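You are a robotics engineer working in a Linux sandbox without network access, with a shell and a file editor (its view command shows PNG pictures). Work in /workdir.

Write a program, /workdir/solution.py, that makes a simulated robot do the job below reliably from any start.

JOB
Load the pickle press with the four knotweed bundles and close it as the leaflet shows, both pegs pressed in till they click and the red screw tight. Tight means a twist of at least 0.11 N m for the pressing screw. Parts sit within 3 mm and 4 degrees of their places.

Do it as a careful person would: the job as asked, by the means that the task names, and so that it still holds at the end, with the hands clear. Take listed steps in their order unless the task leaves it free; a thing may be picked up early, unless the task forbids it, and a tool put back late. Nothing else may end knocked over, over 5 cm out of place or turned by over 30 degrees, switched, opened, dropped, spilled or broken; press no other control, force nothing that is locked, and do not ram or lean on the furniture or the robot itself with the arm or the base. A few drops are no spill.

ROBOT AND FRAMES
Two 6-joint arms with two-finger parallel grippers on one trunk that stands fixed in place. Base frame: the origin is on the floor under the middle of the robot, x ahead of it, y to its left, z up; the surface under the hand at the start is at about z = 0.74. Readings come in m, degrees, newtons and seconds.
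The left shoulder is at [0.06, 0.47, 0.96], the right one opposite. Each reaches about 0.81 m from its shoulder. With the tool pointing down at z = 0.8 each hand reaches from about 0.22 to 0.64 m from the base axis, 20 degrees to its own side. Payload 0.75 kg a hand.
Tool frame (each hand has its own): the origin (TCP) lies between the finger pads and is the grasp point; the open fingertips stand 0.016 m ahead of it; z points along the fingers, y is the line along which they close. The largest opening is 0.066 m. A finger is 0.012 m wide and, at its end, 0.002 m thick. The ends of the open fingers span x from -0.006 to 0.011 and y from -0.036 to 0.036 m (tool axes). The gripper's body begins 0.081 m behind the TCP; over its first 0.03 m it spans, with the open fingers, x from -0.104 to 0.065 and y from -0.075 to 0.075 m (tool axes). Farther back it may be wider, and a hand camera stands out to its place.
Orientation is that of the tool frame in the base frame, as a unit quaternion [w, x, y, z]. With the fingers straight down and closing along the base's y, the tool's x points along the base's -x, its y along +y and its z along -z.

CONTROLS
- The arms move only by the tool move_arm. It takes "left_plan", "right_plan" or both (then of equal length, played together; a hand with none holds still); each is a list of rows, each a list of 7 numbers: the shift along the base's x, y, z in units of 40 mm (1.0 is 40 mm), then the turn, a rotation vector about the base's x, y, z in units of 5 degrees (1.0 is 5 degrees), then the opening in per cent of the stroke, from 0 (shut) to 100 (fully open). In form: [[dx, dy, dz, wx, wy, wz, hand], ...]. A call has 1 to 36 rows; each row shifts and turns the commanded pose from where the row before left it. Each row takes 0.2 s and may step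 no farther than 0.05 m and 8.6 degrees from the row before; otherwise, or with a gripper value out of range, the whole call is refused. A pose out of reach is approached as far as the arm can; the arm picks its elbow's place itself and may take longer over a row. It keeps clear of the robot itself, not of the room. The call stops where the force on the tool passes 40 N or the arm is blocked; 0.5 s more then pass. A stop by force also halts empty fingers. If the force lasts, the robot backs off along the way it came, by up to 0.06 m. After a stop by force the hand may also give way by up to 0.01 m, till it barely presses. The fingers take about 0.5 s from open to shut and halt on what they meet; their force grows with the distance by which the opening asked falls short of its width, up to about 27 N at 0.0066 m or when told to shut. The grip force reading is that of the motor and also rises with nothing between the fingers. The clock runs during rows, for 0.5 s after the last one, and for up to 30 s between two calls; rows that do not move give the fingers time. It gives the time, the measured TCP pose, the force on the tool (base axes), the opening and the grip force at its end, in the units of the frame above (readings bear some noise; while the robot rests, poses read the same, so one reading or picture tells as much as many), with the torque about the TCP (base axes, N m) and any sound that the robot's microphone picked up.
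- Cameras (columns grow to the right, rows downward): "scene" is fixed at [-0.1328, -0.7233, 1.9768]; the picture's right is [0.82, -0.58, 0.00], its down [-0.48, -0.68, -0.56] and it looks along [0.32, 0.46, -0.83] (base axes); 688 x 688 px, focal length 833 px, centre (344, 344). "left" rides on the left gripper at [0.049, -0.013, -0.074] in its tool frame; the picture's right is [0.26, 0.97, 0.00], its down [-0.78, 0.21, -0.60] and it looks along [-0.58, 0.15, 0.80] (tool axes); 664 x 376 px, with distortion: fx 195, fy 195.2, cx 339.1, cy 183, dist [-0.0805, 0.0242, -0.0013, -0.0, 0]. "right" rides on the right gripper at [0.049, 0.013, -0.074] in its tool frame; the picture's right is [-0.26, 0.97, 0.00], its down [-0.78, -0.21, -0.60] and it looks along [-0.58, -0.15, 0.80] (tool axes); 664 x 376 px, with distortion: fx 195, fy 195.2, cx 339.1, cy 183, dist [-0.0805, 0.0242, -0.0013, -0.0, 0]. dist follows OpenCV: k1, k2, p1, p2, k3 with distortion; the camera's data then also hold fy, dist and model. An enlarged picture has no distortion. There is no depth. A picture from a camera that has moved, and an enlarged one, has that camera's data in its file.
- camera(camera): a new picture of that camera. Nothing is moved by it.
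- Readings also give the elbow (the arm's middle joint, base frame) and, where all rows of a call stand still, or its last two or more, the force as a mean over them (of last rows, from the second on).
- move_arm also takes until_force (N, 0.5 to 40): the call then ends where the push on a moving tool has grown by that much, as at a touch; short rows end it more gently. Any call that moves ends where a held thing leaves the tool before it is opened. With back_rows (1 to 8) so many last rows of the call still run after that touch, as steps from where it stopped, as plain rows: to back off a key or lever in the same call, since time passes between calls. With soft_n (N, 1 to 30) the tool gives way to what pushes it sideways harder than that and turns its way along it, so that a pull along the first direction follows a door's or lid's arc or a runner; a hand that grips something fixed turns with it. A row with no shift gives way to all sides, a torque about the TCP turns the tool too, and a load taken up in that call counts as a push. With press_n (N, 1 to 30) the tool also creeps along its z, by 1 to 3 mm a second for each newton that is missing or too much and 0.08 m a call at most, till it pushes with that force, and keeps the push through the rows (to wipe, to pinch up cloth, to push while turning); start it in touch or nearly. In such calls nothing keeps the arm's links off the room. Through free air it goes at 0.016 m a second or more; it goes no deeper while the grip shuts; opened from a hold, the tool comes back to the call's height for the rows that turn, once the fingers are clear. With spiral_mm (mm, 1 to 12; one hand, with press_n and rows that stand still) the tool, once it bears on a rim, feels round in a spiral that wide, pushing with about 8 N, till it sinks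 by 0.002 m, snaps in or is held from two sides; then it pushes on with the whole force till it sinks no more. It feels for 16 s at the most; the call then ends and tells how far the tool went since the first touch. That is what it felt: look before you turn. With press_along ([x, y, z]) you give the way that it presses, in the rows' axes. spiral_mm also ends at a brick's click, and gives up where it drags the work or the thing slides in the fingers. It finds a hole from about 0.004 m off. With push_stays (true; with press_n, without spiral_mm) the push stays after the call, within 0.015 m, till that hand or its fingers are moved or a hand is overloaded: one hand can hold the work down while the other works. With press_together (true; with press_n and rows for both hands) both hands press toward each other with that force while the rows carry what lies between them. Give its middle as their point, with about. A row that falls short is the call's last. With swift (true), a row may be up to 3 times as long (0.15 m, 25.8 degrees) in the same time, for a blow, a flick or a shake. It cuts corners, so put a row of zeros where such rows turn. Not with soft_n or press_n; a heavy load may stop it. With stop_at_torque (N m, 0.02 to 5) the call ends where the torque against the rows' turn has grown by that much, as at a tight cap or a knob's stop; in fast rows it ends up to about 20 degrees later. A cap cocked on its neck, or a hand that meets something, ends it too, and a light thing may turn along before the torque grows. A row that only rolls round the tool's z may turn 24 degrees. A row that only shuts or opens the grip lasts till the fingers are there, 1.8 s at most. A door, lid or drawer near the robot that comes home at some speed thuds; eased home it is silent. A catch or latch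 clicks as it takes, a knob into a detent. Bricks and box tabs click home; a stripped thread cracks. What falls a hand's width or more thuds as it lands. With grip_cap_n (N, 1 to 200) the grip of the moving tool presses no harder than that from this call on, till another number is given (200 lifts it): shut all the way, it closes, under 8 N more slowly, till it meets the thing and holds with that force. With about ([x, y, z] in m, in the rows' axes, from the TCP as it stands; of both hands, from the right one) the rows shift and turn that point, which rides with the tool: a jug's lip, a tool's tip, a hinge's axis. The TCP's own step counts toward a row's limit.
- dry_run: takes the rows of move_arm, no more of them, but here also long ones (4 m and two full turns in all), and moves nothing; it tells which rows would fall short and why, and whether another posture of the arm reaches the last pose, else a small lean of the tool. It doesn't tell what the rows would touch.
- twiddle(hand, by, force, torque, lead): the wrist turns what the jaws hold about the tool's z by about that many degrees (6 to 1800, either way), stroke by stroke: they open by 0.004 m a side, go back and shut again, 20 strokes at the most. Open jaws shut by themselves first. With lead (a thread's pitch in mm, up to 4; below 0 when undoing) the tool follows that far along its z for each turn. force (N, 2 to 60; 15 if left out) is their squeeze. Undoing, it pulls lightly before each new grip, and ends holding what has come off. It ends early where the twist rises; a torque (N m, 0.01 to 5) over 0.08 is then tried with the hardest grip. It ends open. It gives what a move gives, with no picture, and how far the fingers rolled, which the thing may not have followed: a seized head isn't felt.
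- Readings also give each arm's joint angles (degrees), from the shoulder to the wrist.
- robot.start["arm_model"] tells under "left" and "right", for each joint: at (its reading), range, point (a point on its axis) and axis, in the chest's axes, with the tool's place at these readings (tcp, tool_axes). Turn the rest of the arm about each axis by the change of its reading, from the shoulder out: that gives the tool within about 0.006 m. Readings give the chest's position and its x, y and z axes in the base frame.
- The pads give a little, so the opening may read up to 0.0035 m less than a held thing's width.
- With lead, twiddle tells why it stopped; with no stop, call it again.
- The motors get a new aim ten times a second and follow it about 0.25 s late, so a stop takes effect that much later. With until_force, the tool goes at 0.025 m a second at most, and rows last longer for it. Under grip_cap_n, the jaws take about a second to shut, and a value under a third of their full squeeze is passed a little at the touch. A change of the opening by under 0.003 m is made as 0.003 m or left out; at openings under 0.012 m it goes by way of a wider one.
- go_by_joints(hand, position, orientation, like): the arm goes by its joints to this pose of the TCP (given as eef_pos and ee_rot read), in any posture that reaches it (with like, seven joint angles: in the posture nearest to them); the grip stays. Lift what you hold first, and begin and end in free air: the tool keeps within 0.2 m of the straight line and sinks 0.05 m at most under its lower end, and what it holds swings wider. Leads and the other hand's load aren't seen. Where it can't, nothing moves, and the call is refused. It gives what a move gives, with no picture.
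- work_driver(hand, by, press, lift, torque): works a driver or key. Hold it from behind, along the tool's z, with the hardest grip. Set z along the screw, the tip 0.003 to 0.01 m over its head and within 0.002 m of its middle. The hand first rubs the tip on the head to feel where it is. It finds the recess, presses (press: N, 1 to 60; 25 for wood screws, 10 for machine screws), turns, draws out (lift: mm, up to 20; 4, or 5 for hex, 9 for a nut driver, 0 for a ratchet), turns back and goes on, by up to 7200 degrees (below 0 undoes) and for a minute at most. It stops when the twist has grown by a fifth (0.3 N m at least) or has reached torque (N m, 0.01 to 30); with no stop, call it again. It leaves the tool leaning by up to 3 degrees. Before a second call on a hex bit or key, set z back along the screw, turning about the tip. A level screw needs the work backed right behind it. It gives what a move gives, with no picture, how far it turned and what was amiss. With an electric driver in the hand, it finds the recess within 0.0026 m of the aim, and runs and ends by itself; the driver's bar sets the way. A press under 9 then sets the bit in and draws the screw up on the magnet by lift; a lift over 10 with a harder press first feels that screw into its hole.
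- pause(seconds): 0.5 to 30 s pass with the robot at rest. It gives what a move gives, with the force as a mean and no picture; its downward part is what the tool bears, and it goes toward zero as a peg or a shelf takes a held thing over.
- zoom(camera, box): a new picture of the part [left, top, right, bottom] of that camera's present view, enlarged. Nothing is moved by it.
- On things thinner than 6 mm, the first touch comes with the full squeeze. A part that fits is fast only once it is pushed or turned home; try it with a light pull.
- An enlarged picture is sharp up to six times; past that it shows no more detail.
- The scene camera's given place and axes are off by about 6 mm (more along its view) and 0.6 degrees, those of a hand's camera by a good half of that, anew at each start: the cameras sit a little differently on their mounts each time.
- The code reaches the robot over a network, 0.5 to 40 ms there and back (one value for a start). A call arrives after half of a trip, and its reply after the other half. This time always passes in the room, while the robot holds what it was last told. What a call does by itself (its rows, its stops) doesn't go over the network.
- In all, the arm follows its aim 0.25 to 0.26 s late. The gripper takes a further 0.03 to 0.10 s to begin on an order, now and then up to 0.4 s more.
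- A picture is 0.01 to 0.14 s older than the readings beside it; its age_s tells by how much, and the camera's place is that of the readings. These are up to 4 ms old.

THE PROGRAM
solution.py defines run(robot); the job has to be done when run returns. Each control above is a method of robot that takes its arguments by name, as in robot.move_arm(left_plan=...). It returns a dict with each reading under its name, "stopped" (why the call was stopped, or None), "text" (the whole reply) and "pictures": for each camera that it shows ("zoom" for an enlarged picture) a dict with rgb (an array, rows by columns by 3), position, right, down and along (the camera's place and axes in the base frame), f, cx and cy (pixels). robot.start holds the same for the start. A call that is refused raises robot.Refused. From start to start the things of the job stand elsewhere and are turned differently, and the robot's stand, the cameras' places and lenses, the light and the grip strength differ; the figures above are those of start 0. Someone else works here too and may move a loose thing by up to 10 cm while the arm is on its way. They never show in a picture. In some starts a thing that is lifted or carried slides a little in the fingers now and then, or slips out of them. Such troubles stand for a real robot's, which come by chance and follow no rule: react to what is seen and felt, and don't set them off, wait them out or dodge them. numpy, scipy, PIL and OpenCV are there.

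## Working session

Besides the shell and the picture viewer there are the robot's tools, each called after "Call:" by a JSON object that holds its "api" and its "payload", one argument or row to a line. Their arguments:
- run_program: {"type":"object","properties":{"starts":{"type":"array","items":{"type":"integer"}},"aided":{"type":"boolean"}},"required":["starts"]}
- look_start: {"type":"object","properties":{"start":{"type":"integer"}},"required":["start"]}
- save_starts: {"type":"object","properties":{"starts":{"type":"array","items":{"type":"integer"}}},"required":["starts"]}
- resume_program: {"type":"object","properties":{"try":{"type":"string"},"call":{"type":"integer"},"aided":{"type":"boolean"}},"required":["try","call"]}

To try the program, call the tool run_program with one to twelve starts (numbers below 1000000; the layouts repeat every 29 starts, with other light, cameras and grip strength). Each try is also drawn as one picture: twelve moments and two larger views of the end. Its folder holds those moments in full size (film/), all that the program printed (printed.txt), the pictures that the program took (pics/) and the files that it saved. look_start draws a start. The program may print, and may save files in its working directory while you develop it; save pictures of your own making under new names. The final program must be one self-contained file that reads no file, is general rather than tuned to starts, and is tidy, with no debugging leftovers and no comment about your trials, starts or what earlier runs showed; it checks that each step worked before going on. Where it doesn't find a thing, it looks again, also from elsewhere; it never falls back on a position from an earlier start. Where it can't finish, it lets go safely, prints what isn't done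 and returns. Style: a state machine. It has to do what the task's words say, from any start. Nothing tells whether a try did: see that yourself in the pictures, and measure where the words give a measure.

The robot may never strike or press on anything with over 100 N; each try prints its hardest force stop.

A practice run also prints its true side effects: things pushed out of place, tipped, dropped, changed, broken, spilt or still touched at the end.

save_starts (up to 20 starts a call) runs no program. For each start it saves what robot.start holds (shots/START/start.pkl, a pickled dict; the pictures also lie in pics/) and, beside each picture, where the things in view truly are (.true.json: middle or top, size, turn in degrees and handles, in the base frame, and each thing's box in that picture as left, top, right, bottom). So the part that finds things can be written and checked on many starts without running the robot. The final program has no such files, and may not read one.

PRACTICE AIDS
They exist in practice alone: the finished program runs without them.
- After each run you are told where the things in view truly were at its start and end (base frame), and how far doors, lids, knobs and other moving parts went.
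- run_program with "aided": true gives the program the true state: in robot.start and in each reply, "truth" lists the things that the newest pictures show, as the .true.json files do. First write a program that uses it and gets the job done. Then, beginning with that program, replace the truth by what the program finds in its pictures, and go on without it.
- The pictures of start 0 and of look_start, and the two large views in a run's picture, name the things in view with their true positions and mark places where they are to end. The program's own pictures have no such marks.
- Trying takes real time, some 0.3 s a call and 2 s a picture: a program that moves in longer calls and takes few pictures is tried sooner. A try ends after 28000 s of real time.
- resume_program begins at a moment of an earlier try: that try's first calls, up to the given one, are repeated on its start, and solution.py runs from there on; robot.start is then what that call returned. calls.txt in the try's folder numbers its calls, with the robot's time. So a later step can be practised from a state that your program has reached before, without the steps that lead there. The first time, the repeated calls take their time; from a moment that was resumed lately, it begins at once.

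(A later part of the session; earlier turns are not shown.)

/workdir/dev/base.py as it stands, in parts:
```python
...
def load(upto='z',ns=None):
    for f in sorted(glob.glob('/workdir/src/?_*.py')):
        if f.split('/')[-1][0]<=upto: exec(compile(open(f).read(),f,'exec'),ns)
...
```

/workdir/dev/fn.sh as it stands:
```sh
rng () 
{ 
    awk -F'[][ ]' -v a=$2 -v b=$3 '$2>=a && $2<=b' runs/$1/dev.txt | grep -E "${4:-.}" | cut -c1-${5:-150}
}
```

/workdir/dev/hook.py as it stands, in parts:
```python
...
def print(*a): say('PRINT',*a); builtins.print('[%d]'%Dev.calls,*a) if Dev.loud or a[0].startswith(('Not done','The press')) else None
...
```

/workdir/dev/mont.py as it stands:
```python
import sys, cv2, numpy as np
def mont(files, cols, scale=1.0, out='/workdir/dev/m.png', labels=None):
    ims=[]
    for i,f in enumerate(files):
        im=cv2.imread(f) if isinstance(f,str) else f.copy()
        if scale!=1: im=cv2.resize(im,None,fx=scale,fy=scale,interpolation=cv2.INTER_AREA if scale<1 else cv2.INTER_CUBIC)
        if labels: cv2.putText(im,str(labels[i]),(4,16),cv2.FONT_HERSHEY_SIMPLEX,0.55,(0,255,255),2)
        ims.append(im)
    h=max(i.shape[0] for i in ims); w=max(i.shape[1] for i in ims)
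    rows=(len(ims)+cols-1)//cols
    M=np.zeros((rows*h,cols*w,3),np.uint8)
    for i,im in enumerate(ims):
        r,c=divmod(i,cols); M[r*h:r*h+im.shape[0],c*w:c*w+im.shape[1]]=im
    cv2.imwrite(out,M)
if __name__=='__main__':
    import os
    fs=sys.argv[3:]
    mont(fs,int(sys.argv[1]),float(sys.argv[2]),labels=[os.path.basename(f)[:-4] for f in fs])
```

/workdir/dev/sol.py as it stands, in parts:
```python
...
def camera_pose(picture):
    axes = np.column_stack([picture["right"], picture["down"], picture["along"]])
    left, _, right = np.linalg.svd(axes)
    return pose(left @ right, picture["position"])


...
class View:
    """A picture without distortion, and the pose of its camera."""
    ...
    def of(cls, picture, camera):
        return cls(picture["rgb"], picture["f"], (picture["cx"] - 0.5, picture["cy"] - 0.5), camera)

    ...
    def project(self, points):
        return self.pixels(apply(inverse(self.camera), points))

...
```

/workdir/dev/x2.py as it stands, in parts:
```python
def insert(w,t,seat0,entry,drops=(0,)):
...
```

```bash
cd /workdir; . dev/fn.sh; rng 053_start3 0 70 'FOUND.*peg' ; rng 053_start3 569 680 'STATE|travel|PRINT|STOP|FOUND|TOOK|examine|cands|direct|relay' 130 | awk '!/examine peg -0\.[3-9]/' | head -40;  rng 053_start3 774 931 'PRINT|STOP|FOUND|TOOK|direct|relay|measure.*peg|grip|lowered' 150 | tail -62
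```

```text
[39 14] FOUND scene peg [ 0.48 -0.23  0.76] err [-6.5 11.6  0.4] yaw 68.6
[46 48] FOUND right peg [ 0.49 -0.24  0.76] err [5.9 6.7 0. ] yaw 64.6
[569 754] travel left [0.09 0.23 1.  ] q [-83. 102. 113.  -0.  79.  -3.] bias [-5.2 -4.6 -1.5  0.5  0.6 -2.4]
[571 759] travel right [ 0.48 -0.19  0.83] q [ 44.  29.  52. -27.  85. -57.] bias [ 1.9 -0.9 -1.9 -0.7 -2.   3.9]
[577 759] cands [0.31 0.26 0.26 0.25 0.25 0.24 0.24 0.21] t 705
[584 759] PRINT Trying to press both pegs in till they click: the peg is not where it was
[585 766] travel right [ 0.09 -0.24  1.  ] q [ 82. 102. 113.  -0.  78.   3.] bias [ 1.9 -0.9 -1.9 -0.7 -2.   3.9]
[590 766] cands [0.34 0.33 0.32 0.32 0.31 0.3  0.3  0.29] t 716
[593 766] examine peg -0.18 [ 0.46 -0.25  0.75]
[594 766] examine peg -0.14 [ 0.4  -0.25  0.75]
[595 766] examine peg -0.23 [ 0.42 -0.59  0.75]
[596 766] examine peg -0.29 [ 0.54 -0.27  0.75]
[597 766] examine peg -0.27 [ 0.32 -0.62  0.75]
[598 766] examine peg -0.28 [ 0.6  -0.66  0.75]
[599 766] examine peg -0.26 [ 0.45 -0.59  0.75]
[600 774] travel right [ 0.42 -0.28  0.9 ] q [ 29.  76. 116.  -4.  19.   8.] bias [ 1.9 -0.9 -1.9 -0.7 -2.   3.9]
[605 774] cands [0.24 0.22 0.22 0.22 0.21 0.21 0.19 0.19] t 729
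[612 774] examine peg -0.28 [ 0.71 -0.44  0.75]
[614 780] travel right [ 0.41 -0.35  0.95] q [ 20.  91. 118.  -2.  31.   6.] bias [ 1.9 -0.9 -1.9 -0.7 -2.   3.9]
[619 780] cands [0.27 0.27 0.25 0.25 0.23 0.22 0.22 0.21] t 738
[620 780] examine peg -0.27 [ 0.57 -0.23  0.75]
[629 786] travel right [ 0.28 -0.32  0.98] q [ 48.  92. 110. -19.  77. 104.] bias [ 1.9 -0.9 -1.9 -0.7 -2.   3.9]
[634 786] cands [0.25 0.24 0.24 0.24 0.24 0.24 0.23 0.23] t 747
[640 786] examine peg -0.26 [ 0.49 -0.57  0.75]
[644 794] travel right [ 0.09 -0.24  1.  ] q [ 83. 102. 113.   0.  79.   2.] bias [ 1.9 -0.9 -1.9 -0.7 -2.   3.9]
[645 797] travel left [0.32 0.17 0.95] q [-49.  84. 114.   2.  28.  -3.] bias [-5.2 -4.6 -1.5  0.5  0.6 -2.4]
[650 797] cands [0.24 0.23 0.22 0.21 0.2  0.2  0.19 0.19] t 758
[660 804] travel left [0.4  0.42 0.95] q [ -8.  95. 123.   2.  28.  -4.] bias [-5.2 -4.6 -1.5  0.5  0.6 -2.4]
[665 804] cands [0.21] t 768
[667 808] travel left [0.29 0.49 0.98] q [ 23. 105. 122. -23.  68.  82.] bias [-5.2 -4.6 -1.5  0.5  0.6 -2.4]
[672 808] cands [0.22 0.21 0.21 0.19 0.19 0.18] t 773
[677 808] PRINT Trying to press both pegs in till they click: not found: peg
[678 814] travel left [0.09 0.23 1.  ] q [-83. 101. 113.  -0.  78.  -3.] bias [-5.2 -4.6 -1.5  0.5  0.6 -2.4]
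[822 912]  measure right peg span 5/1 match 0.80 mk 0.00 shown 0.73 surp 0.4 [-0.1 -0.3 -0.3  0.2 -0.1 -0.1] err [ 4.9 -0.7 -0.3] yaw -1.2
[823 914] grip right 0.0 -> 7.4 27.1
[825 915]  measure right peg span 5/9 match 0.00 mk 0.00 shown 0.00 surp 0.0 [0. 0. 0. 0. 0. 0.] err [ 5.7 -0.7  2.7] yaw 2.1
[825 915] TOOK peg right yaw lean roll -90 0 0 cost 7.6
[828 924]  measure right peg span 7/8 match 0.89 mk 0.00 shown 0.09 surp 0.2 [ 0.   0.  -0.2 -0.3 -0.6  0.2] err [-6.7  8.2  1.7] yaw -22.1
[831 928]  measure right peg span 8/7 match 1.00 mk 0.00 shown 0.09 surp 0.1 [-0.   0.  -0.4 -0.4 -0.7  0. ] err [-6.7  8.2  1.1] yaw -2.2
[835 935] lowered 1.4
[836 936] grip right 19.0 -> 19.6 0.5
[837 938] direct 11.0
[837 938] relay 7.3
[838 942] grip right 19.0 -> 19.4 0.0
[840 944]  measure right peg span 14/14 match 0.89 mk 0.00 shown 1.00 surp 1.1 [-2.8 -3.5 -0.3 -0.3  1.2  0.6] err [-7.   9.7 -0.3] yaw -0.4
[841 944]  measure right peg span 5/2 match 0.87 mk 0.00 shown 1.00 surp 0.2 [-0.1  0.  -0.3 -0.1  0.   0. ] err [-5.4 11.8 -0.3] yaw -0.4
[845 950]  measure right peg span 7/1 match 0.85 mk 0.00 shown 0.79 surp 1.1 [-1.1 -1.6 -0.8 -0.1 -0.2 -0. ] err [-6.4 10.3 -0.8] yaw -0.4
[849 956]  measure right peg span 5/1 match 0.83 mk 0.00 shown 0.73 surp 0.6 [-0.3 -0.3  0.2 -0.1  0.   0.1] err [-6.9  9.8  0.1] yaw -0.5
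[850 957] grip right 0.0 -> 14.3 27.0
[851 958] grip right 19.3 -> 19.4 0.1
[852 960] PRINT Trying to press both pegs in till they click: the fingers did not close on the peg as they should
[852 960] direct 11.7
[852 960] relay 7.8
[853 964] grip right 43.0 -> 43.3 0.0
[855 968]  measure right peg span 26/25 match 0.95 mk 0.00 shown 0.99 surp 0.6 [ 0.8 -1.   1.4 -0.7 -0.8  0.2] err [-5.9  9.7  1.4] yaw -1.0
[856 968]  measure right peg span 3/2 match 0.94 mk 0.00 shown 1.00 surp 0.3 [-0.  -0.1  0.3 -0.2 -0.2 -0. ] err [-6.   9.9  0.4] yaw -1.1
[860 974]  measure right peg span 4/1 match 0.93 mk 0.00 shown 1.00 surp 0.5 [-0.4 -0.1  0.3 -0.5  0.3  0. ] err [-6.4  9.9  0.3] yaw -1.0
[865 982]  measure right peg span 4/1 match 0.92 mk 0.00 shown 1.00 surp 1.4 [ 0.8  0.1 -1.6  0.8  0.   0.2] err [-5.5 10.1 -1.6] yaw -0.7
[866 983] grip right 0.0 -> 29.8 26.4
[868 985]  measure right peg span 4/9 match 0.97 mk 0.00 shown 0.66 surp 0.4 [0.3 0.1 0.  0.1 0.4 0.3] err [-4.7  9.7  0. ] yaw 0.1
[868 985] TOOK peg right yaw lean roll 180 0 0 cost 7.8
[870 993]  measure right peg span 3/3 match 0.82 mk 0.00 shown 0.67 surp 0.5 [-0.3  0.1 -0.8  0.1 -0.   0. ] err [-0.8 -0.6 -0.1] yaw -0.9
[873 997]  measure right peg span 3/3 match 0.96 mk 0.00 shown 0.66 surp 0.6 [ 0.2 -0.   0.8  0.3  0.2 -0.2] err [-0.8  0.4  1. ] yaw -1.5
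[877 1003] lowered 0.2
[878 1004] grip right 43.0 -> 42.9 0.2
[879 1006] direct 11.6
[879 1006] relay 7.8
[880 1010] grip right 43.0 -> 42.9 0.1
[882 1012]  measure right peg span 10/12 match 0.95 mk 0.00 shown 1.00 surp 1.3 [-3.2 -0.2  2.2  0.8  0.2 -0.3] err [ 0.  -0.2  2.2] yaw -0.4
[883 1012]  measure right peg span 3/2 match 0.96 mk 0.00 shown 1.00 surp 0.5 [ 0.4  0.   1.2  0.2  0.4 -0.1] err [ 0.7 -0.1  1.3] yaw -0.6
[886 1016]  measure right peg span 4/2 match 0.96 mk 0.00 shown 1.00 surp 0.3 [-0.1 -0.1  0.5  0.  -0.1 -0. ] err [ 0.4 -0.2  0.7] yaw -0.5
[889 1019]  measure right peg span 4/1 match 0.78 mk 0.00 shown 0.99 surp 1.3 [-0.5  0.7 -1.  -0.5  0.3  0.2] err [-0.2  0.5 -0.9] yaw -0.3
[890 1020] grip right 0.0 -> 29.8 26.9
[892 1022]  measure right peg span 4/9 match 0.86 mk 0.00 shown 0.66 surp 0.6 [-0.3  0.2  0.2 -0.6 -0.1  0.2] err [-0.5 -0.4 -0.6] yaw -2.3
[892 1022] TOOK peg right yaw lean roll 180 0 0 cost 7.8
[894 1024]  measure right peg span 3/4 match 0.95 mk 0.00 shown 0.66 surp 0.2 [ 0.   0.   0.2  0.1 -0.  -0.1] err [-0.7 -0.1 -0.7] yaw -3.4
[896 1026]  measure right peg span 3/3 match 0.92 mk 0.00 shown 0.66 surp 0.5 [ 0.1  0.   0.3  0.2 -0.1  0.2] err [-0.6  0.2 -0.6] yaw -2.9
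[901 1033] lowered -1.4
[902 1034] grip right 43.0 -> 42.4 0.0
[903 1037] direct 11.5
[903 1037] relay 7.8
[904 1040] grip right 43.0 -> 42.9 0.0
[906 1042]  measure right peg span 10/12 match 0.95 mk 0.00 shown 1.00 surp 0.9 [-1.1  0.5  1.6  1.2  0.3 -0.5] err [0.5 0.2 1.6] yaw -0.5
[907 1042]  measure right peg span 3/2 match 0.95 mk 0.00 shown 1.00 surp 0.5 [ 0.2  0.1  1.   0.3 -0.2 -0.1] err [0.6 0.2 1.1] yaw -0.7
[911 1048]  measure right peg span 4/2 match 0.96 mk 0.00 shown 1.00 surp 0.9 [ 0.1 -0.7  0.5  0.  -0.2 -0. ] err [ 0.6 -0.5  0.7] yaw -0.7
[915 1054]  measure right peg span 4/1 match 0.76 mk 0.00 shown 1.00 surp 1.3 [-0.3  0.6 -1.  -0.5  0.3  0.2] err [-0.1  0.2 -0.8] yaw -0.8
[916 1055] grip right 0.0 -> 29.8 27.1
[918 1057]  measure right peg span 4/9 match 0.87 mk 0.00 shown 0.68 surp 0.3 [ 0.   0.1  0.2  0.2  0.1 -0.3] err [-0.4  0.2  0.3] yaw -2.5
[918 1057] TOOK peg right yaw lean roll 180 0 0 cost 7.8
[920 1058]  measure right peg span 3/3 match 0.91 mk 0.00 shown 0.69 surp 0.4 [-0.2  0.1 -0.6 -0.1 -0.  -0.1] err [-0.7  0.5 -0.4] yaw -13.0
[923 1062]  measure right peg span 3/3 match 0.90 mk 0.00 shown 0.67 surp 0.4 [ 0.1  0.   0.4  0.3  0.  -0.2] err [ 0.3 -0.1  0.3] yaw -12.2
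[928 1070] lowered -0.2
[929 1071] grip right 43.0 -> 42.8 0.1
[930 1073] PRINT Trying to press both pegs in till they click: the peg does not come to lie handily
[931 1078] PRINT Not done: press both pegs in till they click; put the screw into the lid; tighten the screw
```

```bash
cd /workdir; . dev/fn.sh; rng 053_start3 25 50 'peg|travel' 140 | grep -v "measure.*match 0\.[0-5]" | head -24; rng 053_start3 773 812 'peg|travel' 140 | grep -v "match 0\.[0-5]\|peg -0\.[3-9]" | head -24; ls runs/053_start3/pics | awk -F_ '$1>=600 && $1<=635' | tr '\n' ' '
```

```text
[31 14] examine peg -0.46 [ 0.81 -0.63  0.75]
[32 14]  measure scene peg span 11/20 match 0.71 mk 0.00 shown 1.00 surp 0.3 [ 5.3  6.3  1.   0.   0.  -3.2] err [-6.7 12.3  1. ] yaw 69.3
[32 14] examine peg 0.03 [ 0.48 -0.24  0.75]
[33 14] examine peg -0.34 [ 0.53 -0.24  0.75]
[34 14]  measure scene peg span 11/20 match 0.61 mk 0.00 shown 1.00 surp 0.4 [  7.2 -12.1  -1.1  -0.    0.    3. ] err [82.5  0.9  6.9] yaw 
[34 14] examine peg -0.14 [ 0.39 -0.24  0.75]
[35 14] examine peg -0.33 [ 0.56 -0.66  0.75]
[36 14] examine peg -0.45 [ 0.45 -0.25  0.75]
[37 14] examine peg -0.29 [ 0.53 -0.26  0.75]
[38 14] examine peg -0.55 [ 0.31 -0.22  0.75]
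[39 14] examine peg -0.24 [ 0.59 -0.65  0.75]
[39 14] FOUND scene peg [ 0.48 -0.23  0.76] err [-6.5 11.6  0.4] yaw 68.6
[40 48] travel right [ 0.41 -0.35  0.95] q [ 19.  90. 119.  -0.  29.  -0.] bias [0. 0. 0. 0. 0. 0.]
[46 48]  measure right peg span 11/20 match 0.98 mk 0.00 shown 0.80 surp 0.9 [-10.2  -6.7   8.1   1.8   0.6   1.8] err [ 7.2 13.3  8.1] yaw 
[46 48] examine peg 0.23 [ 0.51 -0.23  0.75]
[46 48] FOUND right peg [ 0.49 -0.24  0.76] err [5.9 6.7 0. ] yaw 64.6
[47 57] travel right [ 0.09 -0.24  1.  ] q [ 82. 102. 113.  -0.  79.   2.] bias [ 0.   0.1 -2.3 -2.1  0.5  0. ]
[49 63] travel left [0.48 0.32 0.84] q [-19.  45.  72.  -2.  72. -13.] bias [0. 0. 0. 0. 0. 0.]
[773 860] PRINT Trying to press both pegs in till they click: not found: peg
[774 866] travel left [0.09 0.23 1.  ] q [-83. 101. 113.   0.  79.  -3.] bias [-5.2 -4.6 -1.5  0.5  0.6 -2.4]
[782 866] examine peg -0.16 [ 0.4  -0.25  0.75]
[785 866] examine peg -0.24 [ 0.42 -0.59  0.75]
[786 866] examine peg -0.29 [ 0.6  -0.66  0.75]
[788 866] examine peg -0.24 [ 0.45 -0.59  0.75]
[788 866] FOUND scene peg [ 0.4  -0.26  0.76] err [86.  -0.6  8. ] yaw 47.2
[790 878] travel right [ 0.4  -0.2   0.82] q [ 50.  34.  64. -25.  90. -39.] bias [ 1.9 -1.  -1.9 -0.7 -2.   3.9]
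[791 878]   UNSEEN right peg
[798 878]  measure right peg span 11/20 match 0.72 mk 0.00 shown 1.00 surp 0.6 [ -4.8  -5.4 -10.6  -0.6  -0.7   1.6] err [ 15.2  -0.  -10.6]
[798 878] examine peg -0.03 [ 0.34 -0.25  0.75]
[801 878] FOUND right peg [ 0.33 -0.26  0.75] err [14.2  0.6 -0. ] yaw 88.3
[801 878] PRINT Trying to press both pegs in till they click: the peg is not where it was
[803 889] travel right [ 0.32 -0.24  0.83] q [ 41.  64. 110.   1.  45. -96.] bias [ 2.  -1.   7.3 -0.4 -1.   3.9]
[804 889]   UNSEEN right peg
[810 889]  measure right peg span 11/20 match 0.88 mk 0.00 shown 0.74 surp 0.8 [ 1.7 -0.   7.5 -1.8 -0.6 -4.7] err [ 7.9 -1.4  7.5] yaw -1.0
[810 889] examine peg 0.10 [ 0.31 -0.33  0.75]
[810 889] FOUND right peg [ 0.32 -0.32  0.75] err [7.5 1.  0. ] yaw -1.0
[810 889] PRINT Trying to press both pegs in till they click: the peg is not where it was
[812 902] travel right [ 0.31 -0.31  0.86] q [ 33.  77. 118.  -1.  50.  84.] bias [ 2.  -1.3  3.3  1.7 -0.9  3.9]
600_zoom.json 600_zoom.png 601_zoom.json 601_zoom.png 612_zoom.json 612_zoom.png 613_zoom.json 613_zoom.png 614_zoom.json 614_zoom.png 615_zoom.json 615_zoom.png 616_zoom.json 616_zoom.png 621_zoom.json 621_zoom.png 622_zoom.json 622_zoom.png 623_zoom.json 623_zoom.png 624_zoom.json 624_zoom.png 625_zoom.json 625_zoom.png 626_zoom.json 626_zoom.png 627_zoom.json 627_zoom.png 628_zoom.json 628_zoom.png 629_zoom.json 629_zoom.png 630_zoom.json 630_zoom.png 631_zoom.json 631_zoom.png 632_zoom.json 632_zoom.png 633_zoom.json 633_zoom.png 635_zoom.json 635_zoom.png 
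```

```bash
cd /workdir; python3 - <<'E'
import json,glob,os
for f in sorted(glob.glob('runs/053_start3/pics/*_zoom.json')):
    j=json.load(open(f)); n=int(os.path.basename(f)[:3])
    if 570<=n<=640 and j.get('f',0)<1000 and (j['f']<260 or 'scene' in str(j)) : print(n,round(j['f']),[round(x,2) for x in j['position']],end=' | ')
E
python3 dev/mont.py 2 0.75 runs/053_start3/pics/{600,614,628,629}_zoom.png
```

```text
626 184 [0.47, -0.2, 0.91] | 
```

View /workdir/dev/m.png

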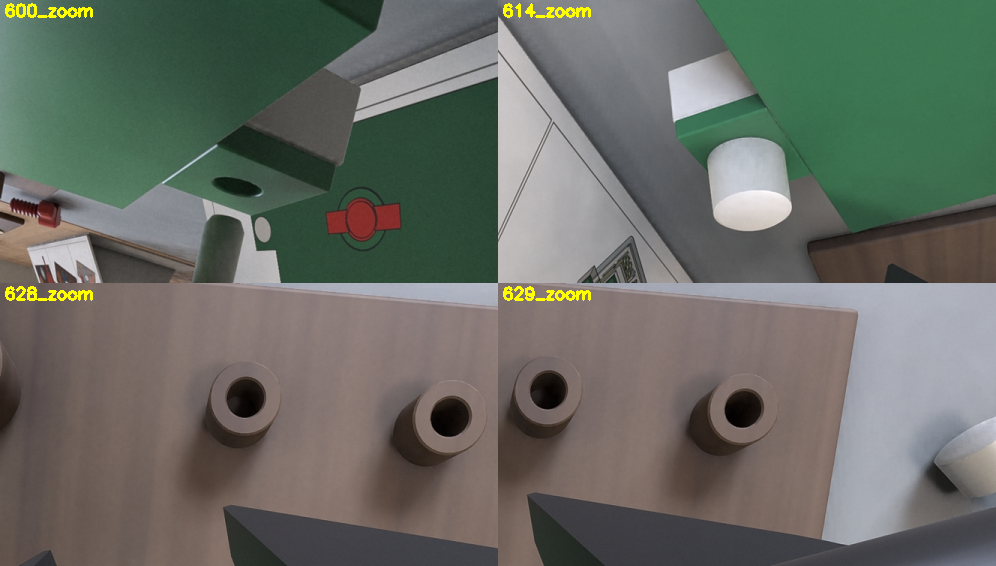

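```bash
cd /workdir; sed -n 1,262p src/c_vision.py
```

```text
# ---------------------------------------------------------------- pictures

def camera_pose(picture):
    axes = np.column_stack([picture["right"], picture["down"], picture["along"]])
    left, _, right = np.linalg.svd(axes)
    return pose(left @ right, picture["position"])


def cross2(a, b):
    return a[..., 0] * b[..., 1] - a[..., 1] * b[..., 0]


class View:
    """A picture without distortion, and the pose of its camera."""

    NEAR = 0.008

    def __init__(self, rgb, focal, centre, camera):
        self.rgb, self.focal, self.centre, self.camera = rgb, focal, np.asarray(centre, float), camera
        self.size = np.array(rgb.shape[1::-1])
        self.log = np.log(cv2.GaussianBlur(rgb.astype(np.float32), (0, 0), 0.8) + 12)
        self.hidden = np.zeros(rgb.shape[:2], np.uint8)
        self.blockers = []

    @classmethod
    def of(cls, picture, camera):
        return cls(picture["rgb"], picture["f"], (picture["cx"] - 0.5, picture["cy"] - 0.5), camera)

    def coarser(self, focal):
        """This view scaled down so that its focal length is at most the given one."""
        if focal >= self.focal:
            return self
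        scale = focal / self.focal
        rgb = cv2.resize(self.rgb, None, fx=scale, fy=scale, interpolation=cv2.INTER_AREA)
        return View(rgb, focal, (self.centre + 0.5) * scale - 0.5, self.camera)

    def pixels(self, seen):
        """Pixels of points given in the camera's frame."""
        return seen[..., :2] / np.maximum(seen[..., 2:], 1e-4) * self.focal + self.centre

    def project(self, points):
        return self.pixels(apply(inverse(self.camera), points))

    def inside(self, pixels, border=0):
        return ((pixels >= border) & (pixels <= self.size - 1 - border)).all(-1)

    def hull(self, seen):
        """Corners of the outline of a convex piece, in the camera's frame."""
        front, behind = seen[seen[:, 2] >= self.NEAR], seen[seen[:, 2] < self.NEAR]
        if len(front) == 0:
            return None
        if len(behind):
            share = (front[:, None, 2:] - self.NEAR) / (front[:, None, 2:] - behind[None, :, 2:])
            seen = np.vstack([front, (front[:, None] + share * (behind[None] - front[:, None])).reshape(-1, 3)])
        return seen[cv2.convexHull(self.pixels(seen).astype(np.float32), returnPoints=False)[:, 0]]

    def cover(self, solids, at):
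        """The mask of what these pieces cover."""
        mask = np.zeros_like(self.hidden)
        for piece in solids:
            corners = self.hull(apply(inverse(self.camera) @ at, piece))
            if corners is not None:
                fixed = np.round(np.clip(self.pixels(corners), -1e5, 1e5) * 8).astype(np.int32)
                cv2.fillConvexPoly(mask, fixed, 1, shift=3)
        return mask

    def hide(self, solids, at):
        self.hidden |= cv2.dilate(self.cover(solids, at), np.ones((5, 5), np.uint8))

    def blocked(self, points):
        """Which points lie behind one of the blockers, given as (pose, boxes)."""
        hit = np.zeros(len(points), bool)
        for at, boxes in self.blockers:
            eye = apply(inverse(at), self.camera[:3, 3])
            rays = (apply(inverse(at), points) - eye)[:, None, None] + 1e-9
            shares = (boxes - eye) / rays
            enter, leave = shares.min(2).max(2), shares.max(2).min(2)
            hit |= ((enter < leave) & (leave > 0) & (enter < 1 - 2 * MM / norm(rays[:, 0]))).any(1)
        return hit

    def _walk(self, corners, spacing, stride):
        """Points along a hull, no closer than spacing (pixels) and stride (m), with their outward normals."""
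        ends = np.roll(corners, -1, 0)
        steps = self.pixels(ends) - self.pixels(corners)
        counts = np.minimum(norm(steps) / spacing, norm(ends - corners) / stride) + 1e-9
        starts = np.r_[0, np.cumsum(counts)]
        at = np.arange(0.5, starts[-1])
        i = np.searchsorted(starts, at, "right") - 1
        share = (at - starts[i]) / counts[i]
        return corners[i] + share[:, None] * (ends[i] - corners[i]), unit(steps[i, ::-1] * [1, -1])

    def outline(self, shape, at, spacing=4.0, whole=False):
        """Visible points of a thing's outline (camera frame), their normals, and which are on holes or marks."""
        relative = inverse(self.camera) @ at
        hulls = [h for h in (self.hull(apply(relative, piece)) for piece in shape.solids) if h is not None]
        stride = 0.7 * spacing * norm(relative[:3, 3]) / self.focal
        parts = [np.zeros((0, 6))]
        for corners in hulls:
            seen, normals = self._walk(corners, spacing, stride)
            outside = self.pixels(seen) + 1.5 * normals
            keep = np.ones(len(seen), bool)
            for other in hulls:
                if other is not corners:
                    polygon = self.pixels(other)
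                    keep &= (cross2(np.roll(polygon, -1, 0) - polygon, outside[:, None] - polygon) < 0).any(1)
            parts.append(np.column_stack([seen, normals, np.zeros(len(seen))])[keep])
        for hole in shape.holes:
            seen = apply(relative, hole)
            if relative[:3, 2] @ unit(seen.mean(0)) < -0.3 and seen[:, 2].min() > self.NEAR:
                seen, normals = self._walk(self.hull(seen), spacing / 2, stride / 2)
                parts.append(np.column_stack([seen, -normals, np.ones(len(seen))]))
        seen, ways, facing = np.moveaxis(shape.marks @ relative[:3, :3].T, 1, 0)
        seen = seen + relative[:3, 3]
        normals = unit(self.pixels(seen + MM * ways) - self.pixels(seen))[:, ::-1] * [-1, 1]
        turned_to = ((facing * unit(seen)).sum(1) < -0.3) & (seen[:, 2] > self.NEAR)
        rows = np.vstack(parts + [np.column_stack([seen, normals, np.ones(len(seen))])[turned_to]])
        if not whole and len(rows):
            rows = rows[self.inside(self.pixels(rows[:, :3]), 4)]
            x, y = np.round(self.pixels(rows[:, :3])).astype(int).T
            rows = rows[self.hidden[y, x] == 0]
            rows = rows[~self.blocked(apply(self.camera, rows[:, :3]))]
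        return rows[:, :3], rows[:, 3:5], rows[:, 5] > 0

    def edges(self, shape, seen, normals, inner, reach):
        """Offset along each normal of the likeliest step down in a shape's tones, and that step's strength."""
        steps = np.arange(-int(reach) - 3, int(reach) + 4, dtype=np.float32)
        line = self.pixels(seen)[:, None] + steps[None, :, None] * normals[:, None]
        sideways = np.column_stack([-normals[:, 1], normals[:, 0]])[:, None]
        profile = 0
        for side in (-1, 1, 0):
            grid = (line + side * sideways).astype(np.float32)
            profile = profile + cv2.remap(self.log, grid, None, cv2.INTER_LINEAR, borderMode=cv2.BORDER_REPLICATE) / 3
        change = profile[:, :-2] - profile[:, 2:]
        fall = np.where(inner[:, None], change @ shape.ink, (change @ shape.tones.T).max(-1))
        before, here, after, steps = fall[:, :-2], fall[:, 1:-1], fall[:, 2:], steps[2:-2]
        peak = (here >= before) & (here > after)
        peak &= cv2.remap(self.hidden, grid, None, cv2.INTER_NEAREST)[:, 2:-2] == 0
        merit = peak * np.sqrt(np.clip(here, 0, 0.3)) * np.exp(-0.5 * (steps / (0.8 * reach + 1)) ** 2)
        best = (np.arange(len(seen)), merit.argmax(1))
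        bend = np.minimum(before - 2 * here + after, -1e-9)[best]
        offsets = steps[best[1]] + np.clip(0.5 * (before - after)[best] / bend, -0.5, 0.5)
        return offsets, np.where(merit[best] > 0, here[best], 0)

    def gradients(self, seen, normals, pivot):
        """How far each outline point moves along its normal for a twist of the thing about pivot."""
        depth = seen[:, 2:]
        push = self.focal / depth * np.column_stack([normals, -(normals * seen[:, :2]).sum(1) / depth[:, 0]])
        push = push @ self.camera[:3, :3].T
        return np.column_stack([push, np.cross(apply(self.camera, seen) - pivot, push)])


class Fit:
    """A thing's outline laid on the edges in a view, starting from a guess near its expected pose.

    twist: from the expected pose to the one found; covariance: of that twist
    match: share of the visible outline that lies on edges; shown: share of the outline that is visible
    marked: the match of its holes and marks alone
    """

    REACHES = (12, 8, 5, 3, 2, 2)
    FAINT = 0.03
    INDEPENDENT_POINTS = 40

    def __init__(self, view, shape, expected, prior, guess=None):
        self.view, self.twist = view, np.zeros(6) if guess is None else twist_to(expected, guess)
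        self.covariance, self.surprise = prior, 0.0
        self.match = self.marked = self.shown = 0.0
        self.pose = nudged(expected, self.twist)
        stiffness = np.linalg.inv(prior)
        for reach in self.REACHES:
            seen, normals, inner = view.outline(shape, self.pose)
            if len(seen) < 8:
                return
            slopes = view.gradients(seen, normals, self.pose[:3, 3])
            offsets, strengths = view.edges(shape, seen, normals, inner, reach)
            trust = np.clip(strengths / 0.12, 0, 1) * (strengths > self.FAINT)
            trust *= min(0.5, self.INDEPENDENT_POINTS / len(offsets))
            step = np.zeros(6)
            for scale in reach / np.array([1, 2, 3, 4, 4]):
                weights = trust / (1 + ((offsets - slopes @ step) / max(scale, 1.0)) ** 2) ** 2
                information = slopes.T @ (slopes * weights[:, None]) + stiffness
                step = np.linalg.solve(information, slopes.T @ (weights * offsets) - stiffness @ self.twist)
            self.pose = nudged(self.pose, step)
            self.twist = twist_to(expected, self.pose)
        self.covariance = np.linalg.inv(information)
        hits = (strengths > self.FAINT) & (abs(offsets - slopes @ step) < 1.5)
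        self.match, self.marked = hits.mean(), hits[inner].sum() / max(inner.sum(), 8)
        self.shown = len(offsets) / max(len(view.outline(shape, self.pose, whole=True)[0]), 1)
        self.surprise = np.sqrt(self.twist @ stiffness @ self.twist)

    def merit(self):
        return self.match - 0.01 * self.surprise - 0.8 * max(0.25 - self.shown, 0)

    @classmethod
    def best(cls, view, shape, expected, prior, guesses=(None,)):
        return max((cls(view, guise, expected, prior, guess) for guise in shape.guises for guess in guesses),
                   key=cls.merit)


class Sweep:
    """Scores a shape's outline against a view's edges at every place of a lattice on a plane."""

    DIRECTIONS = 24
    UNSEEN = 0.2

    def __init__(self, view, shape, step, distance):
        self.view, self.shape, self.step = view, shape, step
        self.scale = min(1.0, 1.5 * distance / (step * view.focal))
        size = np.maximum(np.round(view.size * self.scale).astype(int), 8)
        self.scale = size / view.size
        colours = cv2.GaussianBlur(cv2.resize(view.log, size, interpolation=cv2.INTER_AREA), (0, 0), 0.8)
        slopes = []
        for tone in np.float32(shape.glance):
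            dx, dy = cv2.Sobel(colours @ tone, -1, 1, 0) / 4, cv2.Sobel(colours @ tone, -1, 0, 1) / 4
            slopes.append((dx, dy) / (np.hypot(dx, dy) + 0.04))
        hidden = cv2.resize(view.hidden * 255, size, interpolation=cv2.INTER_AREA) > 0
        self.answers = []
        for angle in np.arange(self.DIRECTIONS) * 2 * np.pi / self.DIRECTIONS:
            cos, sin = np.float32([np.cos(angle), np.sin(angle)])
            answer = np.max([np.maximum(-cos * dx - sin * dy, 0) for dx, dy in slopes], axis=0) ** 3
            answer[hidden] = self.UNSEEN
            self.answers.append(answer)

    def scores(self, at, axes, cells, points):
        """Mean answer for the pose shifted by -cells..cells steps along each of two axes."""
        view, size = self.view, 2 * cells + 1
        extent = np.ptp(view.project(apply(at, self.shape.points)), axis=0).sum()
        seen, normals, inner = view.outline(self.shape, at, np.clip(extent / points, 1, 50), whole=True)
        seen, normals = seen[~inner], normals[~inner]
        total = np.zeros((size, size), np.float32)
        if len(seen) == 0:
            return total
        pick = np.linspace(0, len(seen) - 1, min(points, len(seen))).astype(int)
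        centre = (view.centre + 0.5) * self.scale - 0.5
        lens = np.array([[view.focal * self.scale[0], 0, centre[0]],
                         [0, view.focal * self.scale[1], centre[1]], [0, 0, 1]])
        strides = lens @ view.camera[:3, :3].T @ np.transpose(axes) * self.step
        corners = seen[pick] @ lens.T - cells * strides.sum(1)
        kinds = np.round(np.arctan2(normals[pick, 1], normals[pick, 0]) / (2 * np.pi) * self.DIRECTIONS).astype(int)
        for corner, kind in zip(corners, kinds % self.DIRECTIONS):
            total += cv2.warpPerspective(self.answers[kind], np.column_stack([strides, corner]), (size, size),
                                         flags=cv2.INTER_LINEAR | cv2.WARP_INVERSE_MAP, borderValue=self.UNSEEN)
        return total / len(pick)

    def peaks(self, poses, axes, span, count=1, points=48, clutter=0.0):
        """The best (score, pose) at separate places within span of any of the poses.

        So much of the mean score round about as clutter tells is taken off.
        """
        cells = int(np.ceil(span / self.step))
        scores = np.array([self.scores(at, axes, cells, points) for at in poses])
        best, found = scores.max(0), []
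        if clutter:
            best -= clutter * cv2.GaussianBlur(best, (0, 0), 0.7 * self.shape.radius / self.step)
        for _ in range(count):
            row, column = np.unravel_index(best.argmax(), best.shape)
            offset = (np.array([column, row]) - cells) * self.step @ np.array(axes)
            found.append((best[row, column], moved(poses[scores[:, row, column].argmax()], offset)))
            cv2.circle(best, (int(column), int(row)), int(np.ceil(0.015 / self.step)), 0, -1)
        return found
```

```bash
cd /workdir; sed -n 10,82p dev/hook.py | cut -c1-260; ls runs/053_start3/pics | wc -l; ls runs/053_start3/o 2>/dev/null | head -3; head -c 700 runs/053_start3/pics/626_zoom.json
```

```text
def truth_pose(t):
    sh=KIND[t['name']]; R=spin(UP,t['yaw'])
    if t['tilt']>45 and sh is not BUNDLE: R=R@spin(X,t['tilt'])
    T=moved(R,np.array(t['centre']))
    if sh is BUNDLE or (sh is PEG and t['tilt']>45): return T
    if sh is PEG: return T@shift(z=8)
    if sh is SCREW: return T@shift(z=15.5)
    return T@shift(z=-t['size'][2]*500)
def versus(shape,at):
    shape=TUB if shape is LIDDED_TUB else shape
    c=[truth_pose(t) for t in Dev.truth.get(shape,[])]
    if not c: return ''
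    T=min(c,key=lambda T:norm(T[:3,3]-at[:3,3])); p=at@shift(z=-8) if shape is PEG and T[2,2]>.99 and at[2,2]<.5 else at
    return 'err %s yaw %.1f'%(((p[:3,3]-T[:3,3])*1000).round(1),(yaw_of(at)-yaw_of(T)+90)%180-90)
class Spy:
    def __init__(s,r): s.r=r; s.start=r.start; s.Refused=r.Refused; s.take(r.start)
    def take(s,r):
        Dev.clock=r.get('clock',Dev.clock); new={}
        for t in r.get('truth') or []:
            if t['name'] in KIND: new.setdefault(KIND[t['name']],[]).append(t)
        for k,v in new.items():
            old=[o for o in Dev.truth.get(k,[]) if all(norm(np.subtract(o['centre'],t['centre']))>.015 for t in v)]
            Dev.truth[k]=(v+old)[:{BUNDLE:4,PEG:2}.get(k,1)]
        if r.get('stopped'): say('STOP',r['stopped'])
        if 'out of reach' in r.get('text',''): say('REACH',[l for l in r['text'].split('\n') if 'out of reach' in l][0][-150:])
        for k in r:
            if k not in Dev.keys and not any(x in k for x in ('times','allow','mean force','stopped in')): Dev.keys.add(k); Dev.calls and say('KEY',k,str(r[k])[:200])
        for l in r.get('text','').split('\n'):
            if any(x in l.lower() for x in ('sound','click','thud','crack','micro','hear')): say('SOUND',l[:200])
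        return r
    def __getattr__(s,n):
        def f(**k):
            r=getattr(s.r,n)(**k); Dev.calls+=1; return s.take(r)
        return f
def snap(view,items,tag):
    im=view.rgb[...,::-1].copy()
    im[(view.hidden>0)&((np.add.outer(np.arange(im.shape[0]),np.arange(im.shape[1]))%12)==0)]=(160,60,0)
    for sh,T,col in items:
        P,n,hole=view.outline(sh,T,4)
        for x,y in np.round(view.pixels(P)).astype(int): im[y:y+2,x:x+1]=col
    os.makedirs('v',exist_ok=True); cv2.imwrite('v/%04d_%s.jpg'%(Dev.calls,tag.replace(' ','_')),im,[1,88])
def wrap_method(cls,name,after):
    old=getattr(cls,name)
    def new(self,*a,**k):
        r=old(self,*a,**k); after(self,r,*a,**k); return r
    setattr(cls,name,new)
def _m(self,fit,camera,thing,expected,prior,span,swing,*a,**k):
    Dev.lastfit,Dev.lastexp,Dev.lastprior=fit,expected,prior
    if fit is None: return say(' measure',camera.name,thing.name,'not in view')
    say(' measure %s %s span %.0f/%.0f match %.2f mk %.2f shown %.2f surp %.1f'%(camera.name,thing.name,span*1000,swing,fit.match,fit.marked,fit.shown,fit.surprise),(fit.twist*np.r_[[1000]*3,[57.3]*3]).round(1),versus(thing.shape,fit.pose))
    if Dev.keep and not thing.known: snap(fit.view,[(thing.shape,expected,(0,200,255)),(thing.shape,fit.pose,(0,0,255))],camera.name+'_'+thing.name)
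wrap_method(Eyes,'measure',_m)
def dump(name,v,shape,**k):
    os.makedirs('o',exist_ok=True)
    pickle.dump(dict(png=cv2.imencode('.png',v.rgb)[1],hidden=np.packbits(v.hidden),focal=v.focal,centre=v.centre,camera=v.camera,blockers=v.blockers,shape=[n for n,x in _SH.items() if x is shape][0],exp=Dev.lastexp,prior=Dev.lastprior,truth=Dev.truth.get(TUB 
def _cf(s,r,cam,t,at):
    say('examine',t.name,'%.2f'%r[0],at[:3,3].round(3))
    if Dev.lastfit is not None and Dev.lastfit.match>.5: dump('c_%s_%s'%(cam.name,t.name),Dev.lastfit.view,t.shape,found=Dev.lastfit.pose,result=r[0])
wrap_method(Eyes,'examine',_cf)
wrap_method(Eyes,'adopt',lambda s,r,c,t,*a: say('FOUND',c.name,t.name,t.pose[:3,3].round(3),versus(t.shape,t.pose)))
wrap_method(Eyes,'candidates',lambda s,r,*a: say('cands',np.array([x[0] for x in r[:8]]),'t %.0f'%(time.time()-Dev.t0)))
wrap_method(Hand,'calibrate',lambda s,r: say('calib',s.name,r,s.mount[:3,3]*1000))
_SH={n:v for n,v in list(globals().items()) if isinstance(v,Shape)}
def checkpoint(obj,tag):
    class P(pickle.Pickler):
        def persistent_id(s,o):
            if isinstance(o,Spy): return 'robot'
            if isinstance(o,Shape): return [n for n,v in _SH.items() if v is o][0]
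    with open('ck_%s_%d.pkl'%(tag,Dev.calls),'wb') as f: P(f).dump((obj,Dev.calls,Dev.truth))
def restore(robot,path):
    class U(pickle.Unpickler):
        def persistent_load(s,p): return robot if p=='robot' else _SH[p]
    obj,Dev.calls,Dev.truth=U(open(path,'rb')).load(); return obj
1146
0018_c_scene_leaflet.pkl
0019_c_scene_press_board.pkl
0020_c_scene_bundle_board.pkl
{"position": [0.4675, -0.2013, 0.9121], "right": [-0.993, -0.0627, -0.1001], "down": [-0.0725, 0.9925, 0.0989], "along": [0.0932, 0.1055, -0.9901], "f": 184.3, "cx": 336.8, "cy": 182.0, "age_s": 0.126}
```

```bash
cd /workdir; python3 - <<'E'
import json,glob,os
for f in sorted(glob.glob('runs/053_start3/pics/*_zoom.json')):
    j=json.load(open(f)); n=int(os.path.basename(f).split('_')[0])
    if abs(j['f']-184.3)<1: print(n,[round(x,2) for x in j['position']],end=' | ')
E
ls runs/053_start3/pics | tail -3
```

```text
52 [0.33, -0.37, 0.99] | 191 [0.47, 0.17, 0.84] | 201 [0.47, 0.17, 0.83] | 209 [0.47, 0.17, 0.83] | 263 [0.46, 0.08, 0.86] | 273 [0.46, 0.08, 0.85] | 626 [0.47, -0.2, 0.91] | 654 [0.34, -0.3, 0.93] | 668 [0.32, -0.36, 1.0] | 683 [0.25, -0.26, 1.04] | 700 [0.26, 0.22, 0.99] | 715 [0.32, 0.42, 0.99] | 722 [0.24, 0.54, 1.03] | 748 [0.34, -0.3, 0.93] | 763 [0.38, -0.28, 0.93] | 778 [0.21, -0.22, 0.99] | 795 [0.29, 0.18, 1.03] | 810 [0.4, 0.36, 0.93] | 817 [0.24, 0.54, 1.03] | 847 [0.38, -0.2, 0.91] | 861 [0.34, -0.29, 0.9] | 975_zoom.png
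978_zoom.json
978_zoom.png
```

```bash
cd /workdir; cat > dev/t24.py <<'E'
import sys; sys.path.insert(0,'/workdir/dev'); import os; os.chdir('/tmp')
from sol import *
import json
def load(run,n):
    j=json.load(open(f'/workdir/runs/{run}/pics/{n:03d}_zoom.json')); j['rgb']=cv2.imread(f'/workdir/runs/{run}/pics/{n:03d}_zoom.png')[...,::-1].copy()
    return View.of(j,camera_pose(j))
def wide(run,n):
    whole=load(run,n); focal, centre, size = 2 * whole.focal, 2 * whole.centre + 0.5, 2 * whole.size
    rgb = cv2.resize(whole.rgb, size, interpolation=cv2.INTER_CUBIC)
    for k in range(n-4,n):
        part=load(run,k); scale = focal / part.focal
        cv2.warpAffine(part.rgb, np.column_stack([scale * np.eye(2), centre - scale * part.centre]), size, rgb, cv2.INTER_LINEAR, cv2.BORDER_TRANSPARENT)
    return View(rgb, focal, centre, whole.camera)
if __name__=='__main__':
    ims=[]
    for n in (52,654,668,683):
        v=wide('053_start3',n); im=v.rgb[...,::-1].copy(); p=v.project(np.array([0.318,-0.257,0.75])).astype(int)
        cv2.circle(im,tuple(map(int,p)),50,(0,0,255),2); ims.append(cv2.resize(im,None,fx=.4,fy=.4,interpolation=cv2.INTER_AREA))
    cv2.imwrite('/workdir/dev/m.png',np.vstack([np.hstack(ims[:2]),np.hstack(ims[2:])]))
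E
python3 dev/t24.py
```

```text
(no output)
```

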